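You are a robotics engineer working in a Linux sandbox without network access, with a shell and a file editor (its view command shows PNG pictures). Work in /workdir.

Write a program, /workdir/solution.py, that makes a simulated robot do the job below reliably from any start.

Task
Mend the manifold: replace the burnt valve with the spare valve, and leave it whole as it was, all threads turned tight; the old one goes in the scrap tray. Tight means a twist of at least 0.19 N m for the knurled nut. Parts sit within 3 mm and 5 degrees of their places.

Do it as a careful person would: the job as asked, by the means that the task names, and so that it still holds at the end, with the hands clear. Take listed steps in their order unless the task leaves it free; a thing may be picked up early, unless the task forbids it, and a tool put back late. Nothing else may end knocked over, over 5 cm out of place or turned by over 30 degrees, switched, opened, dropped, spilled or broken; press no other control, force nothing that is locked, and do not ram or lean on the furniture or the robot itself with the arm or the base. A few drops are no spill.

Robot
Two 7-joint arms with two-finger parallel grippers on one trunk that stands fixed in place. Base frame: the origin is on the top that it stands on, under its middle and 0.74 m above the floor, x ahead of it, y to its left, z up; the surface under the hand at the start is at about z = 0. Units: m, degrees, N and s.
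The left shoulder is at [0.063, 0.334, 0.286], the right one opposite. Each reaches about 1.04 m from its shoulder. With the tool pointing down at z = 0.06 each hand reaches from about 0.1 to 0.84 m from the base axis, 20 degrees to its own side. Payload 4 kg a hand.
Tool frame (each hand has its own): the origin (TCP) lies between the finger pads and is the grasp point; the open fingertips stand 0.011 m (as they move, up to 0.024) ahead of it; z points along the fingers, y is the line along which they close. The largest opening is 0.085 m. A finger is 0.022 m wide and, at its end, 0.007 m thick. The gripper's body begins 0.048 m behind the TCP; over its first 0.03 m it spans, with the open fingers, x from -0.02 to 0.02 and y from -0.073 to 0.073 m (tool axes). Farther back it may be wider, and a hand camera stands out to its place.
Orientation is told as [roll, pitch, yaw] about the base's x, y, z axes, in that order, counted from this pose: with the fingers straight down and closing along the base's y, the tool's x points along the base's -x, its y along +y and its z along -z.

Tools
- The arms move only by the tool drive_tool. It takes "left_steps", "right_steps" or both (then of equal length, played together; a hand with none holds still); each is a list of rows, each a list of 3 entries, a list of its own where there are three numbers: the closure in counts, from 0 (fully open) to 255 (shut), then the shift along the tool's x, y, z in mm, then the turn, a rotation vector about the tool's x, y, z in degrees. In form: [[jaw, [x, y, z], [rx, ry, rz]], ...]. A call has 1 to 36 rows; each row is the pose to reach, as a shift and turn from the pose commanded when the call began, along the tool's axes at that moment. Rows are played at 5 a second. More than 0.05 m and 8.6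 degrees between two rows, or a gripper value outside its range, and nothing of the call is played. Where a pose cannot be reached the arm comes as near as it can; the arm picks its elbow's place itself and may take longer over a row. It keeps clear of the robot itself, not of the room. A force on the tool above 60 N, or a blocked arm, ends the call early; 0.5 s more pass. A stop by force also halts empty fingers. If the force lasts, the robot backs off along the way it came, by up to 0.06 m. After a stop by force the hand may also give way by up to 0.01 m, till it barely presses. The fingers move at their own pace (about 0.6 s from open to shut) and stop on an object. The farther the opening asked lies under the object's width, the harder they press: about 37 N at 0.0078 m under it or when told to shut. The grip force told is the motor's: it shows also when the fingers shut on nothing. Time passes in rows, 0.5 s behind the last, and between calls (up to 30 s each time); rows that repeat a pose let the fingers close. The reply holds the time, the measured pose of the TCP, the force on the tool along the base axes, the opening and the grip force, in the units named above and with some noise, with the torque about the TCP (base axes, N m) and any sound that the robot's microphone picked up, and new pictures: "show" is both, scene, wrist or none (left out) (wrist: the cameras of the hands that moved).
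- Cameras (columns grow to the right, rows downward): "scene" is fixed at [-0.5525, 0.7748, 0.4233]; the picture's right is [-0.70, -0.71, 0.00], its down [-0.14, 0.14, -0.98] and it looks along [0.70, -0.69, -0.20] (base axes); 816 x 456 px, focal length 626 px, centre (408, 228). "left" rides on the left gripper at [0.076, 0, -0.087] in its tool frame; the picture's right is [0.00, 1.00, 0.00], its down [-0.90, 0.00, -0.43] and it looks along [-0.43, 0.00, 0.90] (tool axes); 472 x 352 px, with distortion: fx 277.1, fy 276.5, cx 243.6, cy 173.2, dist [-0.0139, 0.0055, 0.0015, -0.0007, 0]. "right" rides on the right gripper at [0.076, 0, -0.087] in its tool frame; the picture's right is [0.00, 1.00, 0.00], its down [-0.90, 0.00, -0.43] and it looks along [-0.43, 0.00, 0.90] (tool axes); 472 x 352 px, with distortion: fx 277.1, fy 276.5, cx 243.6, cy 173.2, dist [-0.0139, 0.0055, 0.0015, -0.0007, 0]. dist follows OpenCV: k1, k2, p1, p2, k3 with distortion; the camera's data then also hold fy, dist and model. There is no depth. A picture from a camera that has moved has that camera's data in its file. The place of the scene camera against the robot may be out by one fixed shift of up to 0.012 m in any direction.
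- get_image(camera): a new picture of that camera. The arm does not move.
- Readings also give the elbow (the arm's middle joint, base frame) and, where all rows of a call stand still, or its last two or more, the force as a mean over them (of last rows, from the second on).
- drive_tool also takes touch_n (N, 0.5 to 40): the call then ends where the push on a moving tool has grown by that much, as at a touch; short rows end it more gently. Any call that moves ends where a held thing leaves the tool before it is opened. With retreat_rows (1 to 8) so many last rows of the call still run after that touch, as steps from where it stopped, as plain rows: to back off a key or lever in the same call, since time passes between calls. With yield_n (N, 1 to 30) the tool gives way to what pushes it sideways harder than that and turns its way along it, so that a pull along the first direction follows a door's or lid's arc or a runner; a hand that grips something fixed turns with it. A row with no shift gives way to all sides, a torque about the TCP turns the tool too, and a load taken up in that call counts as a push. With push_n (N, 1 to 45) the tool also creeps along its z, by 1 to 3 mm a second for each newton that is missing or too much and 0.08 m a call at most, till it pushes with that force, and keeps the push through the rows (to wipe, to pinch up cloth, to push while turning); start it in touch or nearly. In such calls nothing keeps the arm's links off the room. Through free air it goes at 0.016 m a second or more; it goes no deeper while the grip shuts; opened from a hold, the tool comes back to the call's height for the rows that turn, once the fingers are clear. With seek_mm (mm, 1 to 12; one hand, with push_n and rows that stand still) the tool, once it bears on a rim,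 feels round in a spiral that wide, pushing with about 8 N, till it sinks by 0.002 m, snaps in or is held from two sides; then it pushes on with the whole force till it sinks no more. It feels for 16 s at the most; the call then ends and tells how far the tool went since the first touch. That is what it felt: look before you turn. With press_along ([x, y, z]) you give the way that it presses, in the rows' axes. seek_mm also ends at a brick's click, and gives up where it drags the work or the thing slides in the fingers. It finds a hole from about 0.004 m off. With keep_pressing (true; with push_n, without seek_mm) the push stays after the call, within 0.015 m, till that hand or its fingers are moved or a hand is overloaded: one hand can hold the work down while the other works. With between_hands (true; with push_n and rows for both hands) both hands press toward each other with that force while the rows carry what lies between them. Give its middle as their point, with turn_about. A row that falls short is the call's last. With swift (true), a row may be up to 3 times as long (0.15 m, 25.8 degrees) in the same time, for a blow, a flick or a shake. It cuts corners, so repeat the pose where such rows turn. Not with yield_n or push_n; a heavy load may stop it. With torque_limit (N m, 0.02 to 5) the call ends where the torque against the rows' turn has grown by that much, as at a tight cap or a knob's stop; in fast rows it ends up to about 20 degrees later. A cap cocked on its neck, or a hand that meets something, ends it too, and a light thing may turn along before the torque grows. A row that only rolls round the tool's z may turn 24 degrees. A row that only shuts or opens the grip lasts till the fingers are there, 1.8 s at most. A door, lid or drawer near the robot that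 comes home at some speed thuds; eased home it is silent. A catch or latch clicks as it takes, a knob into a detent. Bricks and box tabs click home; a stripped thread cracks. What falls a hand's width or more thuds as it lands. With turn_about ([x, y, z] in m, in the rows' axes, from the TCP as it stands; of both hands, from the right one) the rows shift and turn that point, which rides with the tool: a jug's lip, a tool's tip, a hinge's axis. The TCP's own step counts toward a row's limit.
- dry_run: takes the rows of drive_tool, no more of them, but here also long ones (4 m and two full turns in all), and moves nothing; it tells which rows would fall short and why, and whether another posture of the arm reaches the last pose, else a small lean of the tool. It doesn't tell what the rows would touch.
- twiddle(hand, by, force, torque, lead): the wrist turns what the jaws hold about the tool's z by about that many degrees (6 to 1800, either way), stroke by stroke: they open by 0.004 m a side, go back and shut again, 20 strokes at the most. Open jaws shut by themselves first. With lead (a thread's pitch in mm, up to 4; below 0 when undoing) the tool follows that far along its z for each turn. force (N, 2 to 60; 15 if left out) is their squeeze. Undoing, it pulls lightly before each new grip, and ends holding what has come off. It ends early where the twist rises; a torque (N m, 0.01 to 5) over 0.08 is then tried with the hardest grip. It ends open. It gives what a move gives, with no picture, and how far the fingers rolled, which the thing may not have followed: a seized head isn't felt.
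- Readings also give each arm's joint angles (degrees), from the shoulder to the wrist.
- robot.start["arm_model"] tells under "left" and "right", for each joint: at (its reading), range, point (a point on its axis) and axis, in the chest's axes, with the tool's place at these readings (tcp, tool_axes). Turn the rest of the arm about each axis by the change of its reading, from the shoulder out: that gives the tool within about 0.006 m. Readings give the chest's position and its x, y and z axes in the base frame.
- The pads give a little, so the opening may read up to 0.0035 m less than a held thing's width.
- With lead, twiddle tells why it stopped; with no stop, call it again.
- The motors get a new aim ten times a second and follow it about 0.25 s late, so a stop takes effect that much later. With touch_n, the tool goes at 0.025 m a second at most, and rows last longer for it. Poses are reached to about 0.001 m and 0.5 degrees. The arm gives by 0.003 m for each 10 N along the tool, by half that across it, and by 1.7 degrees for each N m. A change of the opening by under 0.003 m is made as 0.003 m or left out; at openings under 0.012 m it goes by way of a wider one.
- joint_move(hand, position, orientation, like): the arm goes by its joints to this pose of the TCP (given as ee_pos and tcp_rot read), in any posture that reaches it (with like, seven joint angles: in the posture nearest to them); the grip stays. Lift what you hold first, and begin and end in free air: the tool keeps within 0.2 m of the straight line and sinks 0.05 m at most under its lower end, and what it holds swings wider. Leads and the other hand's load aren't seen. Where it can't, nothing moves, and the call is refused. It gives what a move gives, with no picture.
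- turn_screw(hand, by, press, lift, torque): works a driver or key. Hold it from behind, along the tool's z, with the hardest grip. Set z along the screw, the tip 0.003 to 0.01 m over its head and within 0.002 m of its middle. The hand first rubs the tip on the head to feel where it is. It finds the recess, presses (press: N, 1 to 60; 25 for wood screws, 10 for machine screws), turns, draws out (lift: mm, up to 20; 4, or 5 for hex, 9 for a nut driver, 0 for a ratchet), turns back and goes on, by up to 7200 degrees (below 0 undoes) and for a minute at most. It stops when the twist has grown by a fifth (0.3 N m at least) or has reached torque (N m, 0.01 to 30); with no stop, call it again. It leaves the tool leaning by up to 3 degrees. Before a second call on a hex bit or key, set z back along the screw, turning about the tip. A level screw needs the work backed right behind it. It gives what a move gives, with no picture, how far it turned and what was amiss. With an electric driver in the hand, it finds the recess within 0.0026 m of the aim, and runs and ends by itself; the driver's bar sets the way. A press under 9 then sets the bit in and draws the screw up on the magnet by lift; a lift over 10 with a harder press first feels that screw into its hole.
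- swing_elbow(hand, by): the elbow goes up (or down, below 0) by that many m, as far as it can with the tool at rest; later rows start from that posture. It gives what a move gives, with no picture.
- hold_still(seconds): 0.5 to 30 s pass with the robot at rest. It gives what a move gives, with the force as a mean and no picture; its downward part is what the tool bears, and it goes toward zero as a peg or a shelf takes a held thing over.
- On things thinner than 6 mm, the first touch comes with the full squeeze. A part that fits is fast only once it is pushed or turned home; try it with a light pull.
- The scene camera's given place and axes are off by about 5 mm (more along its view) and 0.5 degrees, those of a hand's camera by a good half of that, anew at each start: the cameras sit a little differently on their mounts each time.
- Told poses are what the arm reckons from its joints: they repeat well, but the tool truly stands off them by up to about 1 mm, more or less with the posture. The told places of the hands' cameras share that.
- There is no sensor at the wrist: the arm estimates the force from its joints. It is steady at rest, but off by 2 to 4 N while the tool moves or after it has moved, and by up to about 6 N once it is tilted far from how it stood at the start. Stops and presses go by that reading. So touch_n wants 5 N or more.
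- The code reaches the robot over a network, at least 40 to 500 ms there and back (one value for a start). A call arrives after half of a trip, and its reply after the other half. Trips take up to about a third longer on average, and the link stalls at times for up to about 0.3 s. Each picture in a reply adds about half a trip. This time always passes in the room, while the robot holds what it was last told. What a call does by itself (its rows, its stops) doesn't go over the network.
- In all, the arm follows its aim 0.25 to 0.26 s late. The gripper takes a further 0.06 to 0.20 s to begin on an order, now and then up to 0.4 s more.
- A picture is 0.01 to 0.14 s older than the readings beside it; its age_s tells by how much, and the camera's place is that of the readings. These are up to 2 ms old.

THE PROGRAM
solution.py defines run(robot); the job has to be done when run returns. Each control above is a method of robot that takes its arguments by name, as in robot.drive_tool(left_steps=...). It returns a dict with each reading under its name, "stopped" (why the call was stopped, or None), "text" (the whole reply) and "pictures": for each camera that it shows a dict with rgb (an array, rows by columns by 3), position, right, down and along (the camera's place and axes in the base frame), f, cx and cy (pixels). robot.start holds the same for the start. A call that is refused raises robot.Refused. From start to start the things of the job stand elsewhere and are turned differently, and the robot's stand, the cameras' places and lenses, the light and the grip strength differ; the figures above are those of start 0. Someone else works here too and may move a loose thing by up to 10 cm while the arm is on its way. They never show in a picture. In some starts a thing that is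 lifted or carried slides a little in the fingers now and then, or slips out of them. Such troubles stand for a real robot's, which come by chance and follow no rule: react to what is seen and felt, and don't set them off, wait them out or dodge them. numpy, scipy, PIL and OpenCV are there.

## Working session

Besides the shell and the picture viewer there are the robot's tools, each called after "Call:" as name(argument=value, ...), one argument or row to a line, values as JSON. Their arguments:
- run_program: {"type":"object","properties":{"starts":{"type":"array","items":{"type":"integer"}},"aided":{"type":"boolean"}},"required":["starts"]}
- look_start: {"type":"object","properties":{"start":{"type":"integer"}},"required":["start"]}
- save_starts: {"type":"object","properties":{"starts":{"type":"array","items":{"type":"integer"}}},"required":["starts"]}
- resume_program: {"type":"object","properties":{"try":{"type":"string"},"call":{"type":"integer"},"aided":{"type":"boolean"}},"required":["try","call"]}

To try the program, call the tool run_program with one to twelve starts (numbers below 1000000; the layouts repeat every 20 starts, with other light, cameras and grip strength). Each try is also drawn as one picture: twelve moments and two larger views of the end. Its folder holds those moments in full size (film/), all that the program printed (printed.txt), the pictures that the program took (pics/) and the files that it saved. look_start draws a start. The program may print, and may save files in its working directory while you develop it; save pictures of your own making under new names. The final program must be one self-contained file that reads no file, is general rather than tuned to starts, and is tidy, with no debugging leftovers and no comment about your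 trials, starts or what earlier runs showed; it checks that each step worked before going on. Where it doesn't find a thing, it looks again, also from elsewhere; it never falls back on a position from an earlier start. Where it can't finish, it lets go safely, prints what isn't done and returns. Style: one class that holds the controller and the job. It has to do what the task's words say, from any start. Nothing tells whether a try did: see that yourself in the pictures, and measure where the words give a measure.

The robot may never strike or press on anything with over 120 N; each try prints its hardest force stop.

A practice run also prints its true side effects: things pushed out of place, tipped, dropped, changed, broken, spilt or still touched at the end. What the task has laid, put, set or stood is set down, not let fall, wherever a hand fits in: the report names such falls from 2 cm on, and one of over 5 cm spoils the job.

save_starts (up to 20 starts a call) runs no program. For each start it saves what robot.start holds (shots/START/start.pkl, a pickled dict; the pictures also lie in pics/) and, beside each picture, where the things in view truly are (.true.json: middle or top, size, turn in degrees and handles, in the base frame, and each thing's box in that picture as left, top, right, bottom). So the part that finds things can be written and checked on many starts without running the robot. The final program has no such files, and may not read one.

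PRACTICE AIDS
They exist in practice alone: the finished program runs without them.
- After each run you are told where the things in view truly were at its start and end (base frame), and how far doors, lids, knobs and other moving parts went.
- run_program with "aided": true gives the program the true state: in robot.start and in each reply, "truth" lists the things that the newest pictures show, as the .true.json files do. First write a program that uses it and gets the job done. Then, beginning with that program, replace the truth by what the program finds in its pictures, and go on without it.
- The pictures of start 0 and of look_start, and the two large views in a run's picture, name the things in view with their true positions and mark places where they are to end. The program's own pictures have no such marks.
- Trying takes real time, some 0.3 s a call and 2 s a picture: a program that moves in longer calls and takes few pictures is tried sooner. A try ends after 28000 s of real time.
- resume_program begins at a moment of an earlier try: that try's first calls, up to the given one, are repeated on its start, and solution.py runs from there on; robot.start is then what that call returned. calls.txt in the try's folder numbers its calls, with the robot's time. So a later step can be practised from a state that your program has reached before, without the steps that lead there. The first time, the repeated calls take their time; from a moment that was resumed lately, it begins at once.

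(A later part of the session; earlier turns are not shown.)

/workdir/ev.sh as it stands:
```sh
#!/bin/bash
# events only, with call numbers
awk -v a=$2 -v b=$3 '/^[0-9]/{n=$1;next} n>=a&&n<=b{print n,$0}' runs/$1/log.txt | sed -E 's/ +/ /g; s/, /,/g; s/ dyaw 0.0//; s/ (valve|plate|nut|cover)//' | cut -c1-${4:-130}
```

Call:
run_program(
  starts=[22,23,31,15,26,29],
  aided=true,
)

```text
start 22: the program ran to its end; ended at 511 s after 183 calls; force stops 0; side effects: valve burnt was dropped, not set down; picture: runs/018_start22/film.png
truly, at the start (base frame, m): grey valve middle [0.24, -0.16, 0.037], turned -90.0 degrees; spare valve middle [0.224, -0.343, 0.009], turned -28.0 degrees; feed plate middle [0.24, -0.144, 0.07], turned -90.0 degrees; grey valve middle [0.24, -0.161, 0.087], turned -90.0 degrees; end cover middle [0.24, -0.15, 0.104], turned -90.0 degrees; knurled nut middle [0.24, -0.122, 0.12], turned -90.0 degrees; knurled nut middle [0.24, -0.178, 0.12], turned -90.0 degrees; burnt valve middle [0.24, -0.16, 0.053], turned -90.0 degrees; scrap tray top [0.27, 0.1, 0.004], turned -90.0 degrees; valve leaflet middle [0.533, -0.007, 0.133], turned -91.0 degrees; scrap tray middle [0.27, 0.1, 0.015], turned -90.0 degrees
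truly, at the end (base frame, m): grey valve middle [0.24, -0.161, 0.037], turned -89.0 degrees; spare valve middle [0.224, -0.343, 0.009], turned -28.0 degrees; feed plate middle [0.066, -0.104, 0.009], turned 172.0 degrees; grey valve middle [0.372, -0.115, 0.009], turned -68.0 degrees; end cover middle [0.355, -0.264, 0.008], turned -90.0 degrees; knurled nut middle [0.085, -0.157, 0.009], turned -144.0 degrees; knurled nut middle [0.152, 0.073, 0.009], turned 15.0 degrees; burnt valve middle [0.05, -0.11, 0.026], turned -148.0 degrees; scrap tray top [0.27, 0.1, 0.004], turned -90.0 degrees; valve leaflet middle [0.533, -0.007, 0.133], turned -91.0 degrees; scrap tray middle [0.27, 0.1, 0.015], turned -90.0 degrees
167 burnt valve lies where no hand can get at it.
183 Not done: scrapping the burnt valve, fitting the spare valve, fitting

start 23: the program ran to its end; ended at 832 s after 361 calls; force stops 0; side effects: none; picture: runs/018_start23/film.png
truly, at the start (base frame, m): grey valve middle [0.19, -0.061, 0.037], turned -90.0 degrees; spare valve middle [0.288, -0.257, 0.009], turned -108.0 degrees; feed plate middle [0.19, -0.044, 0.07], turned -90.0 degrees; grey valve middle [0.19, -0.061, 0.087], turned -90.0 degrees; end cover middle [0.19, -0.05, 0.104], turned -90.0 degrees; knurled nut middle [0.19, -0.022, 0.12], turned -90.0 degrees; knurled nut middle [0.19, -0.078, 0.12], turned -90.0 degrees; burnt valve middle [0.19, -0.061, 0.053], turned -90.0 degrees; scrap tray top [0.22, 0.2, 0.004], turned -90.0 degrees; valve leaflet middle [0.473, 0.071, 0.133], turned -86.0 degrees; scrap tray middle [0.22, 0.2, 0.015], turned -90.0 degrees
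truly, at the end (base frame, m): grey valve middle [0.19, -0.061, 0.037], turned -90.0 degrees; spare valve middle [0.19, -0.061, 0.053], turned -90.0 degrees; feed plate middle [0.189, -0.045, 0.07], turned -90.0 degrees; grey valve middle [0.19, -0.061, 0.087], turned -90.0 degrees; end cover middle [0.191, -0.051, 0.104], turned -90.0 degrees; knurled nut middle [0.19, -0.022, 0.12], turned -123.0 degrees; knurled nut middle [0.19, -0.078, 0.12], turned 112.0 degrees; burnt valve middle [0.229, 0.188, 0.013], turned 91.0 degrees; scrap tray top [0.22, 0.2, 0.004], turned -90.0 degrees; valve leaflet middle [0.473, 0.071, 0.133], turned -86.0 degrees; scrap tray middle [0.22, 0.2, 0.015], turned -90.0 degrees
361 The manifold is mended.

start 31: the program ran to its end; ended at 2000 s after 928 calls; force stops 0; side effects: valve end was dropped, not set down; valve feed was dropped, not set down; valve high was dropped, not set down; valve new was dropped, not set down; valve burnt was dropped, not set down; picture: runs/018_start31/film.png
truly, at the start (base frame, m): grey valve middle [0.24, -0.111, 0.037], turned -90.0 degrees; spare valve middle [0.48, -0.254, 0.009], turned 158.0 degrees; feed plate middle [0.24, -0.094, 0.07], turned -90.0 degrees; grey valve middle [0.24, -0.111, 0.087], turned -90.0 degrees; end cover middle [0.24, -0.1, 0.104], turned -90.0 degrees; knurled nut middle [0.24, -0.072, 0.12], turned -90.0 degrees; knurled nut middle [0.24, -0.128, 0.12], turned -90.0 degrees; burnt valve middle [0.24, -0.111, 0.053], turned -90.0 degrees; scrap tray top [0.27, 0.15, 0.004], turned -90.0 degrees; valve leaflet middle [0.583, 0.039, 0.133], turned -86.0 degrees; scrap tray middle [0.27, 0.15, 0.015], turned -90.0 degrees
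truly, at the end (base frame, m): grey valve middle [0.24, -0.11, 0.037], turned -89.0 degrees; spare valve middle [0.24, -0.111, 0.053], turned -90.0 degrees; feed plate middle [0.239, -0.094, 0.07], turned -90.0 degrees; grey valve middle [0.24, -0.111, 0.087], turned -90.0 degrees; end cover middle [0.24, -0.101, 0.104], turned 90.0 degrees; knurled nut middle [0.24, -0.072, 0.12], turned -79.0 degrees; knurled nut middle [0.24, -0.128, 0.12], turned -125.0 degrees; burnt valve middle [0.269, 0.152, 0.013], turned 90.0 degrees; scrap tray top [0.27, 0.15, 0.004], turned -90.0 degrees; scrap tray middle [0.27, 0.15, 0.015], turned -90.0 degrees; valve leaflet middle [0.583, 0.039, 0.133], turned -86.0 degrees
117 end cover slipped out of the fingers.
232 scrap tray was not found.
346 burnt valve is not in the scrap tray.
749 first nut slipped out of the fingers.
928 The manifold is mended.

start 15: the program ran to its end; ended at 1175 s after 487 calls; force stops 0; side effects: none; picture: runs/018_start15/film.png
truly, at the start (base frame, m): grey valve middle [0.19, -0.161, 0.037], turned -90.0 degrees; spare valve middle [0.306, -0.323, 0.009], turned -135.0 degrees; feed plate middle [0.19, -0.144, 0.07], turned -90.0 degrees; grey valve middle [0.19, -0.161, 0.087], turned -90.0 degrees; end cover middle [0.19, -0.15, 0.104], turned -90.0 degrees; knurled nut middle [0.19, -0.122, 0.12], turned -90.0 degrees; knurled nut middle [0.19, -0.178, 0.12], turned -90.0 degrees; burnt valve middle [0.19, -0.161, 0.053], turned -90.0 degrees; scrap tray top [0.22, 0.1, 0.004], turned -90.0 degrees; valve leaflet middle [0.562, -0.159, 0.133], turned -86.0 degrees
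truly, at the end (base frame, m): grey valve middle [0.19, -0.161, 0.037], turned -90.0 degrees; spare valve middle [0.19, -0.161, 0.053], turned -90.0 degrees; feed plate middle [0.19, -0.145, 0.07], turned -90.0 degrees; grey valve middle [0.189, -0.161, 0.087], turned -90.0 degrees; end cover middle [0.19, -0.151, 0.104], turned -90.0 degrees; knurled nut middle [0.19, -0.122, 0.12], turned 114.0 degrees; knurled nut middle [0.19, -0.178, 0.12], turned 119.0 degrees; burnt valve middle [0.22, 0.102, 0.013], turned -90.0 degrees; scrap tray top [0.22, 0.1, 0.004], turned -90.0 degrees; scrap tray middle [0.22, 0.1, 0.015], turned -90.0 degrees; valve leaflet middle [0.562, -0.159, 0.133], turned -86.0 degrees
487 The manifold is mended.

start 26: the program ran to its end; ended at 1325 s after 710 calls; force stops 0; side effects: none; picture: runs/018_start26/film.png
truly, at the start (base frame, m): grey valve middle [0.24, -0.111, 0.037], turned -90.0 degrees; spare valve middle [0.189, -0.26, 0.009], turned 149.0 degrees; feed plate middle [0.24, -0.094, 0.07], turned -90.0 degrees; grey valve middle [0.24, -0.111, 0.087], turned -90.0 degrees; end cover middle [0.24, -0.1, 0.104], turned -90.0 degrees; knurled nut middle [0.24, -0.072, 0.12], turned -90.0 degrees; knurled nut middle [0.24, -0.128, 0.12], turned -90.0 degrees; burnt valve middle [0.24, -0.111, 0.053], turned -90.0 degrees; scrap tray top [0.27, 0.15, 0.004], turned -90.0 degrees; valve leaflet middle [0.505, -0.026, 0.133], turned -73.0 degrees; scrap tray middle [0.27, 0.15, 0.015], turned -90.0 degrees
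truly, at the end (base frame, m): grey valve middle [0.241, -0.111, 0.037], turned -90.0 degrees; spare valve middle [0.189, -0.26, 0.009], turned 149.0 degrees; feed plate middle [0.339, -0.272, 0.009], turned -180.0 degrees; grey valve middle [0.411, -0.131, 0.009], turned -80.0 degrees; end cover middle [0.311, -0.102, 0.012], turned -77.0 degrees; knurled nut middle [0.104, -0.13, 0.009], turned 136.0 degrees; knurled nut middle [0.318, -0.179, 0.009], turned -38.0 degrees; burnt valve middle [0.128, 0.052, 0.009], turned -90.0 degrees; scrap tray top [0.27, 0.15, 0.004], turned -90.0 degrees; scrap tray middle [0.27, 0.15, 0.015], turned -90.0 degrees; valve leaflet middle [0.508, -0.025, 0.133], turned -72.0 degrees
254 scrap tray was not found.
710 Not done: scrapping the burnt valve, fitting the spare valve, fitting

start 29: the program ran to its end; ended at 1454 s after 553 calls; force stops 0; side effects: valve nut was dropped, not set down; valve feed was dropped, not set down; valve end was dropped, not set down; picture: runs/018_start29/film.png
truly, at the start (base frame, m): grey valve middle [0.19, -0.161, 0.037], turned -90.0 degrees; spare valve middle [0.234, -0.307, 0.009], turned -39.0 degrees; feed plate middle [0.19, -0.144, 0.07], turned -90.0 degrees; grey valve middle [0.19, -0.161, 0.087], turned -90.0 degrees; end cover middle [0.19, -0.15, 0.104], turned -90.0 degrees; knurled nut middle [0.19, -0.122, 0.12], turned -90.0 degrees; knurled nut middle [0.19, -0.178, 0.12], turned -90.0 degrees; burnt valve middle [0.19, -0.161, 0.053], turned -90.0 degrees; scrap tray top [0.22, 0.1, 0.004], turned -90.0 degrees; valve leaflet middle [0.55, -0.141, 0.133], turned -96.0 degrees; scrap tray middle [0.22, 0.1, 0.015], turned -90.0 degrees
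truly, at the end (base frame, m): grey valve middle [0.19, -0.16, 0.037], turned -90.0 degrees; spare valve middle [0.19, -0.161, 0.053], turned -90.0 degrees; feed plate middle [0.19, -0.144, 0.07], turned -90.0 degrees; grey valve middle [0.19, -0.161, 0.087], turned -90.0 degrees; end cover middle [0.19, -0.15, 0.104], turned -90.0 degrees; knurled nut middle [0.19, -0.122, 0.12], turned 127.0 degrees; knurled nut middle [0.19, -0.178, 0.12], turned 109.0 degrees; burnt valve middle [0.22, 0.105, 0.013], turned -90.0 degrees; scrap tray top [0.221, 0.105, 0.004], turned -90.0 degrees; scrap tray middle [0.221, 0.105, 0.015], turned -90.0 degrees; valve leaflet middle [0.55, -0.141, 0.133], turned -96.0 degrees
393 first nut does not lie still.
553 The manifold is mended.
```

```bash
cd /workdir; ls; wc -l src/*.py; ./ev.sh 018_start26 200 260
```

```text
a1.py
a2.py
a3.py
aid.py
b1.py
b2.py
b3.py
b4.py
b5.py
base.py
build.sh
c2.py
colstat.py
crop.py
e1.py
e2.py
e3.py
e4.py
e5.py
ed.py
ev.sh
final.py
geo.py
lg.py
mont.py
old
p1.py
p2.py
p3.py
p4.py
p5.py
pics
runs
shots
sl.sh
solution.py
src
start0
t1.py
t2.py
t3.py
t4.py
tv.py
tw.py
v
x1.py
x2.py
x3.py
  180 src/a_head.py
  223 src/b_motion.py
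  252 src/c_vision.py
  395 src/d_find.py
  426 src/e_job.py
   77 src/z_dev.py
 1553 total
203 LOC burnt [140.2,-10.5,0.0] y90.8 t0.0 e0.96 c0.96 ERR [1.4,-1.0,-0.5] dyaw 0.8 ttilt 0
205 GRASP burnt left [0.0,0.0,26.5] y-0.0 t0.0
207 LOC burnt [139.7,-11.0,0.0] y90.9 t0.0 e1.00 c0.95 ERR [0.9,-1.5,-0.5] dyaw 0.9 ttilt 0
209 LOC burnt [139.5,-10.7,0.0] y90.9 t0.0 e1.00 c0.97 ERR [0.7,-1.2,-0.5] dyaw 0.9 ttilt 0
214 GRIP burnt [0.4,-0.8,-26.5] y0.6 t0.1 n1 e1.00 c0.96 ERR [0.8,-1.4,0.1] dyaw 0.5 ttilt 0
217 LOC scrap tray none
218 LOC scrap tray none
219 LOC scrap tray none
223 LOC scrap tray none
226 LOC scrap tray none
230 LOC scrap tray none
234 LOC scrap tray none
237 LOC scrap tray none
240 LOC scrap tray none
246 LOC scrap tray none
249 LOC scrap tray none
254 LOC scrap tray none
254 !!!!! Setback: the scrap tray was not found.
255 SPOT burnt [128.0,62.0,0.0] y90.6 t0.0
259 GRIP burnt [0.5,-0.7,-26.1] y0.7 t0.1 n1 e1.00 c0.95 ERR [0.6,-0.8,0.4] dyaw 0.5 ttilt 0
```

```bash
cd /workdir; cat src/a_head.py src/b_motion.py
```

```text
"""Mends the valve manifold: takes the stack apart, swaps the burnt valve for the spare, and rebuilds it.

Poses are 4 x 4 matrices in the base frame. A hand's frame has its origin at the TCP, z pointing back up
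the fingers and the camera on its -x side. A plate's frame has its origin on its underside, midway between
the rod holes, and x pointing to its fittings. Lengths are in metres and angles in degrees.
"""
from itertools import chain, product
from types import SimpleNamespace as Record

import cv2
import numpy as np
from numpy.linalg import inv, norm
from scipy.optimize import least_squares
from scipy.spatial.transform import Rotation

TOOL_AXES = np.diag([-1.0, 1.0, -1.0])
TABLE, GREY, DARK, BLUE, GREEN, BROWN, BRASS, RED, HIDDEN, KNOWN = range(10)
MIXED = 8
LIKENESS = np.array([  # rows: the colour expected; columns: the label seen
    [1.0, 0.1, 0.2, 0.0, 0.0, 0.5, 0.0, 0.7, 0.6, 1.0],
    [0.0, 1.0, 0.3, 0.0, 0.0, 0.0, 0.0, 0.0, 0.4, 0.4],
    [0.0, 0.3, 1.0, 0.1, 0.1, 0.3, 0.0, 0.0, 0.4, 0.4],
    [0.0, 0.0, 0.2, 1.0, 0.0, 0.0, 0.0, 0.0, 0.4, 0.4],
    [0.0, 0.0, 0.2, 0.0, 1.0, 0.0, 0.0, 0.0, 0.4, 0.4],
    [0.0, 0.0, 0.4, 0.0, 0.0, 1.0, 0.7, 0.2, 0.4, 0.4],
    [0.0, 0.0, 0.1, 0.0, 0.0, 0.5, 1.0, 0.0, 0.4, 0.4],
    [0.0, 0.0, 0.1, 0.0, 0.0, 0.2, 0.0, 1.0, 0.4, 0.4],
    [0.0, 0.9, 0.9, 1.0, 0.3, 1.0, 0.9, 0.1, 0.4, 0.4]])

ROD_OFFSET = 0.028
ROD_TIP = 0.124
STACK_FOOT = 0.028
PLATE_PITCH = 0.017
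COVER_TOP = 0.112
TRAY_FLOOR = 0.004
SCRAP = "burnt valve"
STACK = ("lower valve", SCRAP, "feed plate", "grey valve", "end cover")
NUTS = {"first nut": ROD_OFFSET, "second nut": -ROD_OFFSET}
THREAD_PITCH = 0.001
THREAD_START = 0.118    # where a nut's underside rests on the rod before it is turned
TIGHT = 0.35            # N m, with a good margin over the twist asked for

SHOULDERS = {"left": np.array([0.06, 0.33, 0.286]), "right": np.array([0.06, -0.33, 0.286])}
OTHER = {"left": "right", "right": "left"}
WRIST = 0.31            # from the TCP back to the wrist's centre
FINGERTIP = 0.0225      # from the TCP to the tips of the fingers while they hold a part
SPREAD = 0.016          # how much wider than a part the fingers open to take it
CARRY = 0.18            # the TCP's height over the table's things
HIGH = 0.36             # and over anything tall
STROKE = 240
LEVEL_POSTURE = [20, 30, 20, 130, -95, 100, 158]    # joint angles for a level hand that points at the other
CELL = 0.004
GRID_X, GRID_Y = np.arange(-0.1, 0.8, CELL), np.arange(-0.85, 0.85, CELL)
POSTS = [("right", 0.28, -0.6, 90), ("left", 0.38, 0.22, 90), ("left", 0.28, 0.06, 90), ("left", 0.28, -0.12, 90),
         ("left", 0.26, -0.28, 90), ("left", 0.46, -0.1, 150), ("left", 0.46, 0.3, 180), ("left", 0.3, 0.1, 230),
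         ("right", 0.46, -0.5, 150), ("right", 0.36, -0.3, 270), ("left", 0.3, 0.55, 90)]


def pose(xyz=(0.0, 0.0, 0.0), yaw=0.0, pitch=0.0, roll=0.0):
    frame = np.eye(4)
    frame[:3, :3] = Rotation.from_euler("xyz", [roll, pitch, yaw], degrees=True).as_matrix()
    frame[:3, 3] = xyz
    return frame


def twist(vector):
    """The pose of a shift followed by a rotation vector."""
    frame = pose(vector[:3])
    frame[:3, :3] = Rotation.from_rotvec(vector[3:], degrees=True).as_matrix()
    return frame


def turn_of(frame):
    return Rotation.from_matrix(frame[:3, :3]).as_rotvec(degrees=True)


def heading(frame):
    return np.degrees(np.arctan2(-frame[0, 1], frame[1, 1]))


def tilt(frame):
    return np.degrees(np.arccos(np.clip(frame[2, 2], -1, 1)))


def wrapped(angle):
    return (angle + 180) % 360 - 180


def placed(frame, points):
    return points @ frame[:3, :3].T + frame[:3, 3]


def raised(frame, by):
    return pose((0, 0, by)) @ frame


def backed(hand, height):
    """A hand's pose drawn up, and back as far as it leans, until the TCP is at that height."""
    return pose(np.r_[hand[:2, 2], 1] * (height - hand[2, 3])) @ hand


def apart(first, second):
    """The distance and the angle between two poses."""
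    return norm(first[:3, 3] - second[:3, 3]), norm(turn_of(inv(first) @ second))


def block(x0, x1, half_width, z0, z1, colour, y=0.0, contrast=1.0):
    """An upright prism; contrast is how surely its edges show in a picture."""
    outline = [(x0, y - half_width), (x1, y - half_width), (x1, y + half_width), (x0, y + half_width)]
    return Record(outline=np.array(outline), z0=z0, z1=z1, colour=colour, contrast=contrast)


def disc(x, radius, z0, z1, colour, contrast=1.0):
    angles = np.linspace(0, 2 * np.pi, 20, endpoint=False)
    outline = np.stack([x + radius * np.cos(angles), radius * np.sin(angles)], axis=1)
    return Record(outline=outline, z0=z0, z1=z1, colour=colour, contrast=contrast)


def moved(prisms, x, z):
    return [Record(**{**vars(p), "outline": p.outline + (x, 0), "z0": p.z0 + z, "z1": p.z1 + z}) for p in prisms]


def plate(colour, coil=None, fittings=()):
    """A plate of the stack as prisms, its body first. Prisms without height are holes."""
    foot, top = (0.001, 0.017) if fittings else (0, 0.0156)
    prisms = [block(-0.042, 0.042, 0.021, foot, top, colour)]
    prisms += [disc(x, 0.00355, z, z, None) for x in (-ROD_OFFSET, ROD_OFFSET) for z in (foot, top)]
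    if fittings:
        prisms += [disc(x, 0.0056, top, top + 0.0007, DARK) for x in (-0.0132, 0, 0.0132)]
        prisms += [block(-0.019, 0.019, 0.006, 0, foot, None, contrast=0)]
        prisms += [block(0.042, 0.054, 0.005, 0.004, 0.014, MIXED, y, contrast=0) for y in fittings]
    if coil:
        prisms += [block(-0.0717, -0.042, 0.0168, 0.0016, 0.0151, coil),
                   block(-0.075, -0.0717, 0.006, 0.005, 0.011, None, contrast=0)]
    return prisms


def corners_of(prisms):
    return np.array([(*xy, z) for prism in prisms for xy in prism.outline for z in (prism.z0, prism.z1)])


def middle_of(name, frame):
    """The middle of a thing's body."""
    return placed(frame, corners_of(SHAPES[name][:1])).mean(axis=0)


def lying(name, turn):
    """A thing's pose when it lies at the origin, turned over by that angle: a nut about y, a plate about x."""
    frame = pose(pitch=turn) @ pose((0, 0, -0.0118)) if name in NUTS else pose(roll=turn) @ pose((0, 0, -0.0085))
    return raised(frame, -placed(frame, corners_of(SHAPES[name]))[:, 2].min())


def turned_over(name, frame):
    """The quarter turn by which a part in that pose lies turned over."""
    return max(QUARTER_TURNS, key=lambda turn: lying(name, turn)[2, :3] @ frame[2, :3])


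QUARTER_TURNS = (0, 180, 90, -90)
MEETING = {"left": pose((0.33, 0.1, HIGH), 90), "right": pose((0.33, -0.1, HIGH), 270)}
TWO_FITTINGS = (-0.009, 0.009)
NUT = [disc(0, 0.0134, 0.0066, 0.0169, BRASS), disc(0, 0.007, 0, 0.0066, BRASS, contrast=0.3),
       disc(0, 0.0033, 0.0169, 0.0169, None), disc(0, 0.0033, 0, 0, None)]
FOOT = [block(-0.0737, 0.0737, 0.044, 0, 0.009, GREY), block(-0.042, 0.042, 0.021, 0.009, STACK_FOOT, DARK)]
SHAPES = {
    "lower valve": plate(GREY, DARK, TWO_FITTINGS),
    "grey valve": plate(GREY, DARK, TWO_FITTINGS),
    "spare valve": plate(BLUE, DARK, TWO_FITTINGS),
    "burnt valve": plate(MIXED, BROWN, TWO_FITTINGS),
    "feed plate": plate(GREEN, None, (0.0,)),
    "end cover": plate(GREY),
    "first nut": NUT,
    "second nut": NUT,
    "scrap tray": [block(-0.09, 0.09, 0.055, 0, 0.03, RED)],
    "foot": FOOT + [disc(x, 0.003, STACK_FOOT, ROD_TIP, GREY) for x in NUTS.values()],
}
SHAPES["manifold"] = (
    FOOT + [p for level, name in enumerate(STACK) for p in moved(SHAPES[name], 0, STACK_FOOT + level * PLATE_PITCH)]
    + [p for x in NUTS.values() for p in moved(NUT, x, COVER_TOP)])




class ManifoldMender:
    """The controller and the job. A step that goes amiss raises RuntimeError and is then tried anew."""

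    def __init__(self, robot):
        self.robot = robot
        self.reply = robot.start
        self.side = "left"
        self.aims = {side: self.pose_in(robot.start, side) for side in SHOULDERS}
        self.jaws = {side: 0 for side in SHOULDERS}
        self.mounts = {side: np.eye(4) for side in SHOULDERS}
        self.tints = {}
        self.models = {name: self.build_model(prisms) for name, prisms in SHAPES.items()}
        self.cells = np.stack(np.meshgrid(GRID_X, GRID_Y, [0.0], indexing="ij"), axis=-1)[:, :, 0]
        self.ground = np.zeros(self.cells.shape[:2], bool)
        self.places = {}
        self.seats = {}
        self.fallen = set()
        self.lost = set()
        self.fumbles = 0
        self.held = None
        self.grip = None
        self.flip = 0

    # ------------------------------------------------------------------ moving an arm

    @staticmethod
    def pose_in(reply, side):
        roll, pitch, yaw = reply[side + "_tcp_rot"]
        return pose(reply[side + "_ee_pos"], yaw, pitch, roll)

    @property
    def hand(self):
        return self.pose_in(self.reply, self.side)

    @property
    def aim(self):
        return self.aims[self.side]

    @property
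    def opening(self):
        return self.reply[self.side + "_opening"]

    @staticmethod
    def jaw_for(opening):
        return round(float(np.interp(opening, (0, 0.0184, 0.0312, 0.0524, 0.0684, 0.0853), (255, 200, 160, 100, 50, 0))))

    @staticmethod
    def middle_yaw(side, hand):
        """The hand's heading at which the last joint is in the middle of its range."""
        outward = hand[..., :3, 3] + WRIST * hand[..., :3, 2] - SHOULDERS[side]
        return 180 + np.degrees(np.arctan2(outward[..., 1], outward[..., 0]))

    def path(self, start, end, step=0.04, turn=8.0):
        """Poses along a straight way, on which the hand turns through its range and never across its stop."""
        middles = [self.middle_yaw(self.side, frame) for frame in (start, end)]
        yaws = np.array([middle + wrapped(heading(frame) - middle) for middle, frame in zip(middles, (start, end))])
        leans = np.array([turn_of(pose(yaw=-yaw) @ frame) for yaw, frame in zip(yaws, (start, end))])
        places = np.array([start[:3, 3], end[:3, 3]])
        angle = abs(yaws[1] - yaws[0]) + norm(leans[1] - leans[0])
        count = int(np.ceil(max(norm(places[1] - places[0]) / step, angle / turn, 1)))
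        mixes = [np.array([1 - share, share]) for share in np.arange(1, count + 1) / count]
        return [pose(mix @ places, mix @ yaws) @ twist(np.r_[0, 0, 0, mix @ leans]) for mix in mixes]

    def rows(self, frames, jaws=None):
        rows, turn = [], np.zeros(3)
        for frame, jaw in zip(frames, jaws or [self.jaws[self.side]] * len(frames)):
            change = inv(self.aim) @ frame
            previous, turn = turn, turn_of(change)
            if norm(turn - previous) > 180:
                turn = turn * (1 - 360 / norm(turn))
            rows.append([jaw, (TOOL_AXES @ change[:3, 3] * 1000).tolist(), (TOOL_AXES @ turn).tolist()])
        return rows

    def drive(self, frames, jaws=None, **options):
        """Plays poses in one call and keeps track of the pose commanded; tells whether a touch ended it."""
        start, end = self.aim, frames[-1].copy()
        rows = self.rows(frames, jaws)
        self.reply = self.robot.drive_tool(**{self.side + "_steps": rows}, **options)
        self.jaws[self.side] = rows[-1][0]
        stop = self.reply["stopped"] or ""
        touched = "row's line" in stop
        if touched:
            way = end[:3, 3] - start[:3, 3]
            end[:3, 3] = start[:3, 3] + way * ((self.hand - start)[:3, 3] @ way) / (way @ way + 1e-12)
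        self.aims[self.side] = self.hand if (stop and not touched) or "push_n" in options else end
        self.check_hold()
        if stop and not options.keys() & {"touch_n", "push_n"}:
            raise RuntimeError("the arm was stopped: " + stop)
        return bool(stop)

    def settle(self, reply):
        """Takes note of where a call that moves by itself has left the hand."""
        self.reply = reply
        self.aims[self.side] = self.hand
        self.check_hold()

    def check_hold(self):
        if self.held and (self.opening < 0.011 or "left the tool" in (self.reply["stopped"] or "")):
            name, self.held = self.held, None
            self.places[name] = self.hand @ self.grip
            self.fallen.add(name)
            raise RuntimeError(f"the {name} slipped out of the fingers")

    def move(self, target, step=0.04):
        """Goes straight to a pose through free air."""
        for _ in range(3):
            frames = self.path(self.aim, target, step)
            for first in range(0, len(frames), 30):
                self.drive(frames[first:first + 30])
            distance, angle = apart(self.hand, target)
            if distance < 0.0017 and angle < 1:
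                return
            self.aims[self.side] = self.hand
        if distance > 0.004 or angle > 2:
            raise RuntimeError("the hand did not get where it was sent")

    def feel_to(self, target, force, step=0.004):
        """Goes straight towards a pose until something is touched; tells whether anything was."""
        return self.drive(self.path(self.aim, target, step)[:36], touch_n=force)

    def open_to(self, opening):
        self.held = None
        self.drive([self.aim], [self.jaw_for(opening)])

    def close_on(self, name, width):
        self.drive([self.aim], [255])
        if not -0.004 < self.opening - width < 0.002:
            raise RuntimeError(f"the fingers did not close on the {name}")
        self.held, self.grip = name, inv(self.hand) @ self.places[name]
        if name in NUTS:
            self.grip = self.grip @ pose(yaw=heading(inv(self.grip)))

    def rise(self):
        if self.aim[2, 3] < CARRY - 0.002:
            self.move(backed(self.aim, CARRY), 0.015 if self.held else 0.03)

    def aloft(self, hand):
        """The hand set upright over all things, and drawn in as far as the arm's length demands."""
        high = pose((*hand[:2, 3], max(HIGH, hand[2, 3])), heading(hand))
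        *outward, up = high[:3, 3] + (0, 0, WRIST) - SHOULDERS[self.side]
        stretch = np.clip(norm(outward), 0.25, np.sqrt(0.7 ** 2 - up ** 2))
        return pose(np.r_[outward, 0] * (stretch / norm(outward) - 1)) @ high

    def frames_along(self, stations, step, turn):
        return [frame for start, end in zip([self.aim, *stations], stations) for frame in self.path(start, end, step, turn)]

    def route(self, target, obstacles):
        """Stations on a clear way to a pose at carrying height: straight, with the hand upright, or over everything."""
        points = self.hand_points(self.opening, self.held)
        upright = [pose(frame[:3, 3], heading(frame)) for frame in (self.aim, target)]
        for stations in ([target], [*upright, target]):
            room = self.clearance(np.array(self.frames_along(stations, 0.02, 15)), points, obstacles)
            if room.min() >= max(CELL, min(0.012, room[0], room[-1])):
                return stations
        return [self.aloft(self.aim), self.aloft(target), target]

    def travel(self, target):
        self.rise()
        for station in self.route(target, self.obstacles(self.held)):
            self.move(station)

    def reaches(self, *stations):
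        """Whether the working arm can go through these poses from where it is."""
        frames = self.frames_along(stations, 0.15, 30)
        frames = frames[::-1][::1 + len(frames) // 37][::-1]
        try:
            return "every row is in reach" in self.robot.dry_run(**{self.side + "_steps": self.rows(frames)})["text"]
        except self.robot.Refused:
            return False

    @staticmethod
    def rest_pose(side):
        return next(pose((x, y, HIGH), yaw) for owner, x, y, yaw in POSTS if owner == side)

    def use(self, side):
        """Makes an arm the working one, after the other has gone out of the way."""
        if side == self.side:
            return
        rest = self.rest_pose(self.side)
        self.rise()
        if self.reaches(*self.route(rest, self.obstacles(self.held))):
            self.travel(rest)
        else:
            self.drive(self.path(self.aim, self.aloft(self.aim)))
            self.swing_to(rest)
        self.untwist()
        self.side = side

    def swing_to(self, target, posture=None):
        """Goes by the joints to a pose high in free air, in the posture given or else the plain one, elbow up."""
        middle, mirror = self.middle_yaw(self.side, target), 1 if self.side == "left" else -1
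        plain = [mirror * (180 - middle), 10, 0, 90, 0, 90, mirror * wrapped(middle - heading(target))]
        angles = Rotation.from_matrix(target[:3, :3]).as_euler("xyz", degrees=True)
        try:
            self.settle(self.robot.joint_move(hand=self.side, position=target[:3, 3].tolist(),
                                              orientation=angles.tolist(), like=posture or plain))
        except self.robot.Refused:
            self.move(target)

    def unfold_arms(self):
        """Lifts both hands and brings the arms into their plain posture."""
        for self.side in ("left", "right"):
            if self.aim[2, 3] < HIGH + 0.02:
                self.drive(self.path(self.aim, backed(self.aim, HIGH + 0.02)))
        for self.side in ("right", "left"):
            self.swing_to(self.rest_pose(self.side))

    def untwist(self):
        """Brings the arm back into its plain posture if it has drifted out of it; tells whether it had."""
        if abs(self.reply[self.side + "_joint angles"][2]) < 50 and not self.wound_up():
            return False
        self.rise()
        self.settle(self.robot.swing_elbow(hand=self.side, by=0.3))
        if self.wound_up():
            self.drive(self.path(self.aim, self.aloft(self.aim)))
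            self.swing_to(self.aloft(self.aim))
        return True

    def wound_up(self):
        joints = self.reply[self.side + "_joint angles"]
        return abs(joints[0]) > 135 or max(abs(joints[2]), abs(joints[4])) > 110 or joints[5] < 0
```

```bash
cd /workdir; cat src/c_vision.py
```

```text
    # ------------------------------------------------------------------ models

    @staticmethod
    def build_model(prisms):
        """Samples a shape's edges and faces, and keeps its solids as half-spaces."""
        up = np.array([0.0, 0.0, 1.0])
        edges, faces, solids = [], [], []
        for prism in prisms:
            corners = np.pad(prism.outline, ((0, 0), (0, 1)))
            sides = np.roll(corners, -1, axis=0) - corners
            lengths = norm(sides, axis=1)
            tangents = sides / lengths[:, None]
            outward = np.cross(tangents, up)
            solid = prism.z1 > prism.z0
            offsets = (outward * corners).sum(axis=1)
            for corner, side, length, tangent, out in zip(corners, sides, lengths, tangents, outward):
                count = max(1, round(length / 0.003))
                for point in corner + side * (np.arange(count)[:, None] + 0.5) / count:
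                    edges.append((*point[:2], prism.z1, *tangent, *up, *(out if solid else -up), prism.contrast))
                    if prism.z1 - prism.z0 > 0.002:
                        edges.append((*point[:2], prism.z0, *tangent, *-up, *out, prism.contrast))
                    if prism.colour and prism.z1 - prism.z0 > 0.005:
                        faces += [(*point[:2], z, *out, prism.colour)
                                  for z in np.linspace(prism.z0, prism.z1, 4)[1:3]]
            if solid:
                solids.append((np.vstack([outward, up, -up]), np.r_[offsets, prism.z1, -prism.z0]))
            if prism.colour:
                low, high = corners.min(axis=0), corners.max(axis=0)
                counts = np.clip(np.round((high - low) / 0.006), 3, 14)
                grid = product(*[low[i] + (high - low)[i] * (np.arange(counts[i]) + 0.5) / counts[i] for i in (0, 1)])
                for x, y in grid:
                    if (outward @ (x, y, 0) < offsets - 0.0015).all():
                        faces += [(x, y, prism.z1, *up, prism.colour), (x, y, prism.z0, *-up, prism.colour)]
        edges, faces = np.array([edge for edge in edges if edge[12]]), np.array(faces)
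        for hole in (p for p in prisms if p.z0 == p.z1):
            middle = np.r_[hole.outline.mean(axis=0), hole.z0]
            faces = faces[norm(faces[:, :3] - middle, axis=1) > 0.005]
        return Record(edges=edges[:, :12].reshape(-1, 4, 3), contrasts=edges[:, 12],
                      points=faces[:, :3], normals=faces[:, 3:6], colours=faces[:, 6].astype(int),
                      solids=solids, corners=corners_of(prisms))

    @staticmethod
    def unobstructed(model, points, eye):
        """Which points of a model the model itself does not hide from an eye given in its frame."""
        seen = np.ones(len(points), bool)
        for normals, offsets in model.solids:
            outside = points @ normals.T - offsets + 0.0001
            rate = (eye - points) @ normals.T
            crossing = -outside / np.where(np.abs(rate) < 1e-12, 1e-12, rate)
            enter = np.where(rate < 0, crossing, 0).max(axis=1)
            leave = np.where(rate >= 0, crossing, 1).min(axis=1)
            seen &= np.maximum(enter, 0) >= leave
        return seen

    # ------------------------------------------------------------------ pictures

    def make_view(self, side, reply):
        """A hand camera's picture, with every pixel sorted by its colour against the table's."""
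        picture = reply["pictures"][side]
        camera = pose(picture["position"])
        camera[:3, :3] = Rotation.from_matrix(
            np.transpose([picture["right"], picture["down"], picture["along"]])).as_matrix()
        view = Record(side=side, camera=camera, hand=self.pose_in(reply, side), lens=picture)
        rgb = np.asarray(picture["rgb"], np.float32)
        logs = np.log(cv2.GaussianBlur(rgb, (0, 0), 0.8) + 8)
        tint = np.dstack([logs.mean(axis=2), logs[..., 0] - logs[..., 1], logs[..., 2] - logs[..., 1]])
        fingers = self.finger_mask(view, reply[side + "_opening"], rgb.shape[:2])
        table = self.table_tint(view, tint, fingers)
        light, red, blue = np.moveaxis(tint - table, 2, 0)
        cool = cv2.GaussianBlur(blue - 0.6 * red, (0, 0), 1.0)
        glare = (rgb[..., 0] > 228) & (light > 0.15)
        view.labels = np.select(
            [fingers, red > 0.9, (red < -0.25) & (blue < -0.1), blue - red > 0.75, (blue < -0.85) & (light > -1.75),
             light < -1.45, cool > 0.05, glare, cool < -0.2, light > -0.8],
            [HIDDEN, RED, GREEN, BLUE, BRASS, DARK, GREY, BRASS, BROWN, TABLE], DARK).astype(np.uint8)
        balanced = cv2.GaussianBlur(rgb, (0, 0), 0.6) / np.exp(table[0] + [table[1], 0, table[2]]).astype(np.float32)
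        view.tone = balanced @ np.float32([[1 / 3, 1, -0.6], [1 / 3, -1, -0.6], [1 / 3, 0, 1.2]])
        return view

    def finger_mask(self, view, opening, shape):
        mask = np.zeros(shape, np.uint8)
        inner, outer = opening / 2 - 0.0005, opening / 2 + 0.012
        for sign in (-1, 1):
            pad = [(x, sign * y, z) for x, y, z in product((-0.013, 0.013), (inner, outer), (-0.025, 0.016))]
            links = [(x, sign * y, z) for x in (-0.02, 0.02)
                     for y, z in ((inner + 0.004, 0.016), (outer + 0.006, 0.0), (0.075, 0.035), (0.075, 0.07), (0.01, 0.06))]
            for piece in (pad, links):
                pixels = self.project(view, placed(view.hand, np.array(piece)))
                cv2.fillConvexPoly(mask, cv2.convexHull(np.round(pixels).astype(np.int32)), 1)
        return cv2.dilate(mask, np.ones((5, 5), np.uint8)) > 0

    def table_tint(self, view, tint, fingers):
        """The table's brightness and tint in this picture: the commonest ones where the table must be."""
        estimate = self.tints.get(view.side)
        if estimate is None:
            ground = np.array(list(product(np.arange(0.1, 0.36, 0.005), np.arange(-0.7, 0.7, 0.005), [0.0])))
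            pixels = self.project(view, ground)
            usable = self.sample(~fingers, pixels, False)
            estimate = np.median([self.sample(tint[..., i], pixels, 0)[usable] for i in range(3)], axis=1)
        values = tint[~fingers][::7]
        for _ in range(6):
            alike = (np.abs(values - estimate) < (0.5, 0.03, 0.04)).all(axis=1)
            if alike.sum() > 300:
                estimate = np.median(values[alike], axis=0)
        self.tints.setdefault(view.side, estimate)
        return estimate

    def project(self, view, points, mount=None):
        camera = view.camera @ (self.mounts[view.side] if mount is None else mount)
        x, y, z = np.moveaxis((points - camera[:3, 3]) @ camera[:3, :3], -1, 0)
        x, y = (np.clip(value / np.maximum(z, 1e-4), -3, 3) for value in (x, y))
        lens = view.lens
        k1, k2, p1, p2, k3 = lens.get("dist", np.zeros(5))
        r2 = np.minimum(x * x + y * y, 2)
        gain = 1 + r2 * (k1 + r2 * (k2 + r2 * k3))
        column = lens["f"] * (x * gain + 2 * p1 * x * y + p2 * (r2 + 2 * x * x)) + lens["cx"]
        row = lens.get("fy", lens["f"]) * (y * gain + p1 * (r2 + 2 * y * y) + 2 * p2 * x * y) + lens["cy"]
        return np.stack([column, row], axis=-1) - 0.5

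    @staticmethod
    def sample(image, pixels, outside):
        column, row = np.moveaxis(np.round(pixels).astype(int), -1, 0)
        inside = (column >= 0) & (column < image.shape[1]) & (row >= 0) & (row < image.shape[0])
        return np.where(inside, image[row * inside, column * inside], outside)

    def eye(self, view, frame):
        return (inv(frame) @ view.camera @ self.mounts[view.side])[:3, 3]

    # ------------------------------------------------------------------ fitting models to pictures

    def match_edges(self, view, model, frame, reach):
        """For each visible point of the model's outline, the nearest strong edge across it."""
        eye = self.eye(view, frame)
        points, tangents, first, second = np.moveaxis(model.edges, 1, 0)
        outline = (((eye - points) * first).sum(axis=1) > 0) != (((eye - points) * second).sum(axis=1) > 0)
        outline &= self.sample(view.labels, self.project(view, placed(frame, points)), HIDDEN) != HIDDEN
        outline[outline] = self.unobstructed(model, points[outline], eye)
        if not outline.any():
            return None
        points = points[outline]
        pixels = self.project(view, placed(frame, points))
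        along = self.project(view, placed(frame, points + 0.0005 * tangents[outline])) - pixels
        along /= norm(along, axis=1, keepdims=True) + 1e-9
        across = along[:, ::-1] * (1, -1)
        steps = np.arange(-reach - 1, reach + 1.1, 0.5)
        lines = pixels[:, None] + across[:, None] * steps[:, None]
        profile = sum(cv2.remap(view.tone, np.float32(lines + k * along[:, None]), None, cv2.INTER_LINEAR,
                                borderMode=cv2.BORDER_REPLICATE) for k in (-0.8, 0, 0.8)) / 3
        slope = norm(profile[:, 2:] - profile[:, :-2], axis=2)
        before, here, after = slope[:, :-2], slope[:, 1:-1], slope[:, 2:]
        peaks = np.where((here >= before) & (here > after), here, 0)
        best = np.arange(len(points)), np.argmax(peaks * np.exp(-(steps[2:-2] / reach) ** 2), axis=1)
        bend = np.minimum(before[best] - 2 * here[best] + after[best], -1e-9)
        offsets = steps[2:-2][best[1]] + np.clip(0.25 * (before[best] - after[best]) / bend, -0.25, 0.25)
        weights = np.clip((peaks[best] - 0.02) / 0.06, 0, 1)
        found = (np.abs(offsets) < max(1, 0.0006 * view.lens["f"] / norm(eye))) & (weights > 0.2)
        return Record(view=view, points=points, across=across, targets=pixels + across * offsets[:, None],
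                      weights=weights, hits=found.sum(), misses=model.contrasts[outline] @ ~found)

    def fit(self, views, name, frame, slack, reaches, axes=np.eye(4), calibrate=False):
        """Moves a model until its outline lies on the pictures' edges; gives its pose and how well it fits.

        slack is how far the pose may be out along and about the axes given. With calibrate, the
        camera's seat on its mount is fitted as well.
        """
        model, side = self.models[name], views[0].side
        scale = np.r_[slack, np.repeat([0.004, 0.5], 3) * calibrate]
        free = scale > 0
        mount, into_frame = self.mounts[side], axes[:3, :3].T @ frame[:3, :3]

        def unpack(values):
            change = np.zeros(12)
            change[free] = values * scale[free]
            return frame @ twist((change[:6].reshape(2, 3) @ into_frame).ravel()), mount @ twist(change[6:])

        def misfit(values, matches, soft):
            trial, seat = unpack(values)
            errors = np.concatenate([
                ((self.project(m.view, placed(trial, m.points), seat) - m.targets) * m.across).sum(axis=1)
                for m in matches])
            weights = np.concatenate([m.weights for m in matches])
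            return np.r_[np.sign(errors) * np.sqrt(weights * np.log1p((errors / soft) ** 2)), values]

        values, fitted = np.zeros(free.sum()), frame
        for reach in (*reaches, None):
            matches = [m for m in (self.match_edges(view, model, fitted, reach or 2) for view in views) if m]
            if not matches:
                return Record(frame=fitted, edges=0.0, colours=0.0, score=0.0)
            if reach:
                values = least_squares(misfit, values, args=(matches, reach / 4), xtol=1e-3, ftol=1e-4).x
                fitted, self.mounts[side] = unpack(values)
        hits, misses = np.mean([(m.hits, m.misses) for m in matches], axis=0)
        colours = np.mean([self.colour_match(view, name, fitted) for view in views])
        return Record(frame=fitted, edges=hits / (hits + misses), colours=colours,
                      score=colours + 1.5 * (hits - misses) / len(model.edges))

    @staticmethod
    def agreement(labels, colours):
        """How well sampled labels (..., points) bear out the colours expected there, from 0 to 1."""
        weights = 1 / np.sqrt(np.bincount(colours)[colours])
        return LIKENESS[colours, labels] @ (weights / weights.sum())

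    def colour_match(self, view, name, frame):
        """How well the picture bears out the colours of a model's visible surface."""
        model, eye = self.models[name], self.eye(view, frame)
        facing = ((eye - model.points) * model.normals).sum(axis=1) > 0.5 * norm(eye - model.points, axis=1)
        facing &= self.unobstructed(model, model.points, eye)
        labels = self.sample(view.labels, self.project(view, placed(frame, model.points[facing])), HIDDEN)
        seen = labels < HIDDEN
        if seen.sum() <= 0.5 * len(seen):
            return 0.0
        return self.agreement(labels[seen], model.colours[facing][seen])

    @staticmethod
    def surround(corners):
        """Points on the table all round a thing that lies at the origin."""
        low, high = corners.min(axis=0) - 0.01, corners.max(axis=0) + 0.01
        return np.array([(x, y, 0.006) for x, y in product(*np.linspace(low[:2], high[:2], 8).T)
                         if x in (low[0], high[0]) or y in (low[1], high[1])])

    def scan(self, view, name, turn, places):
        """Tries a model at every place and heading; gives the few poses whose colours fit best."""
        model, rest = self.models[name], lying(name, turn)
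        corners, points = placed(rest, model.corners), placed(rest, model.points)
        on_top = (model.normals @ rest[2, :3] > 0.7) & self.unobstructed(model, model.points, 9 * rest[2, :3])
        shown = on_top & (points[:, 2] > corners[:, 2].max() - 0.04) | (name in NUTS)
        points, colours = points[shown], model.colours[shown]
        common = np.flatnonzero(np.bincount(colours) > 0.15 * len(colours))
        radius = 0.7 * np.abs(points[:, :2]).max(axis=0).min()
        ring = np.array([(radius * np.cos(a), radius * np.sin(a), points[:, 2].mean()) for a in np.arange(6) * np.pi / 3])
        middles = self.sample(view.labels, self.project(view, places[:, None] + ring), HIDDEN)
        places = places[LIKENESS[common].max(axis=0)[middles].mean(axis=1) > 0.6]
        if not len(places):
            return []
        stride, rim = 1 + len(points) // 120, self.surround(corners)
        points, colours = np.vstack([points[::stride], rim]), np.r_[colours[::stride], [TABLE] * len(rim)]
        yaws = np.arange(0, 1 if name in NUTS and turn in (0, 180) else 360, 10)
        scores = np.array([self.agreement(self.sample(
            view.labels, self.project(view, places[:, None] + placed(pose(yaw=yaw), points)), HIDDEN), colours)
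            for yaw in yaws])
        best = []
        count, window = (18, 15) if name in NUTS and len(yaws) > 1 else (3, 45)
        while len(best) < count and scores.max() > 0.6:
            row, column = np.unravel_index(scores.argmax(), scores.shape)
            best.append(pose(places[column], yaws[row]) @ rest)
            scores[np.ix_(np.abs(wrapped(yaws - yaws[row])) < window, norm(places - places[column], axis=1) < 0.02)] = 0
        return best

    def refine(self, view, name, frame, slack, axes=np.eye(4)):
        """Fits a pose that is within about 6 mm to one picture."""
        reach = np.clip(0.006 * view.lens["f"] / norm(self.eye(view, frame)), 4, 14)
        return self.fit([view], name, frame, slack, (reach, 0.6 * reach, max(2, 0.3 * reach), 2), axes)
```

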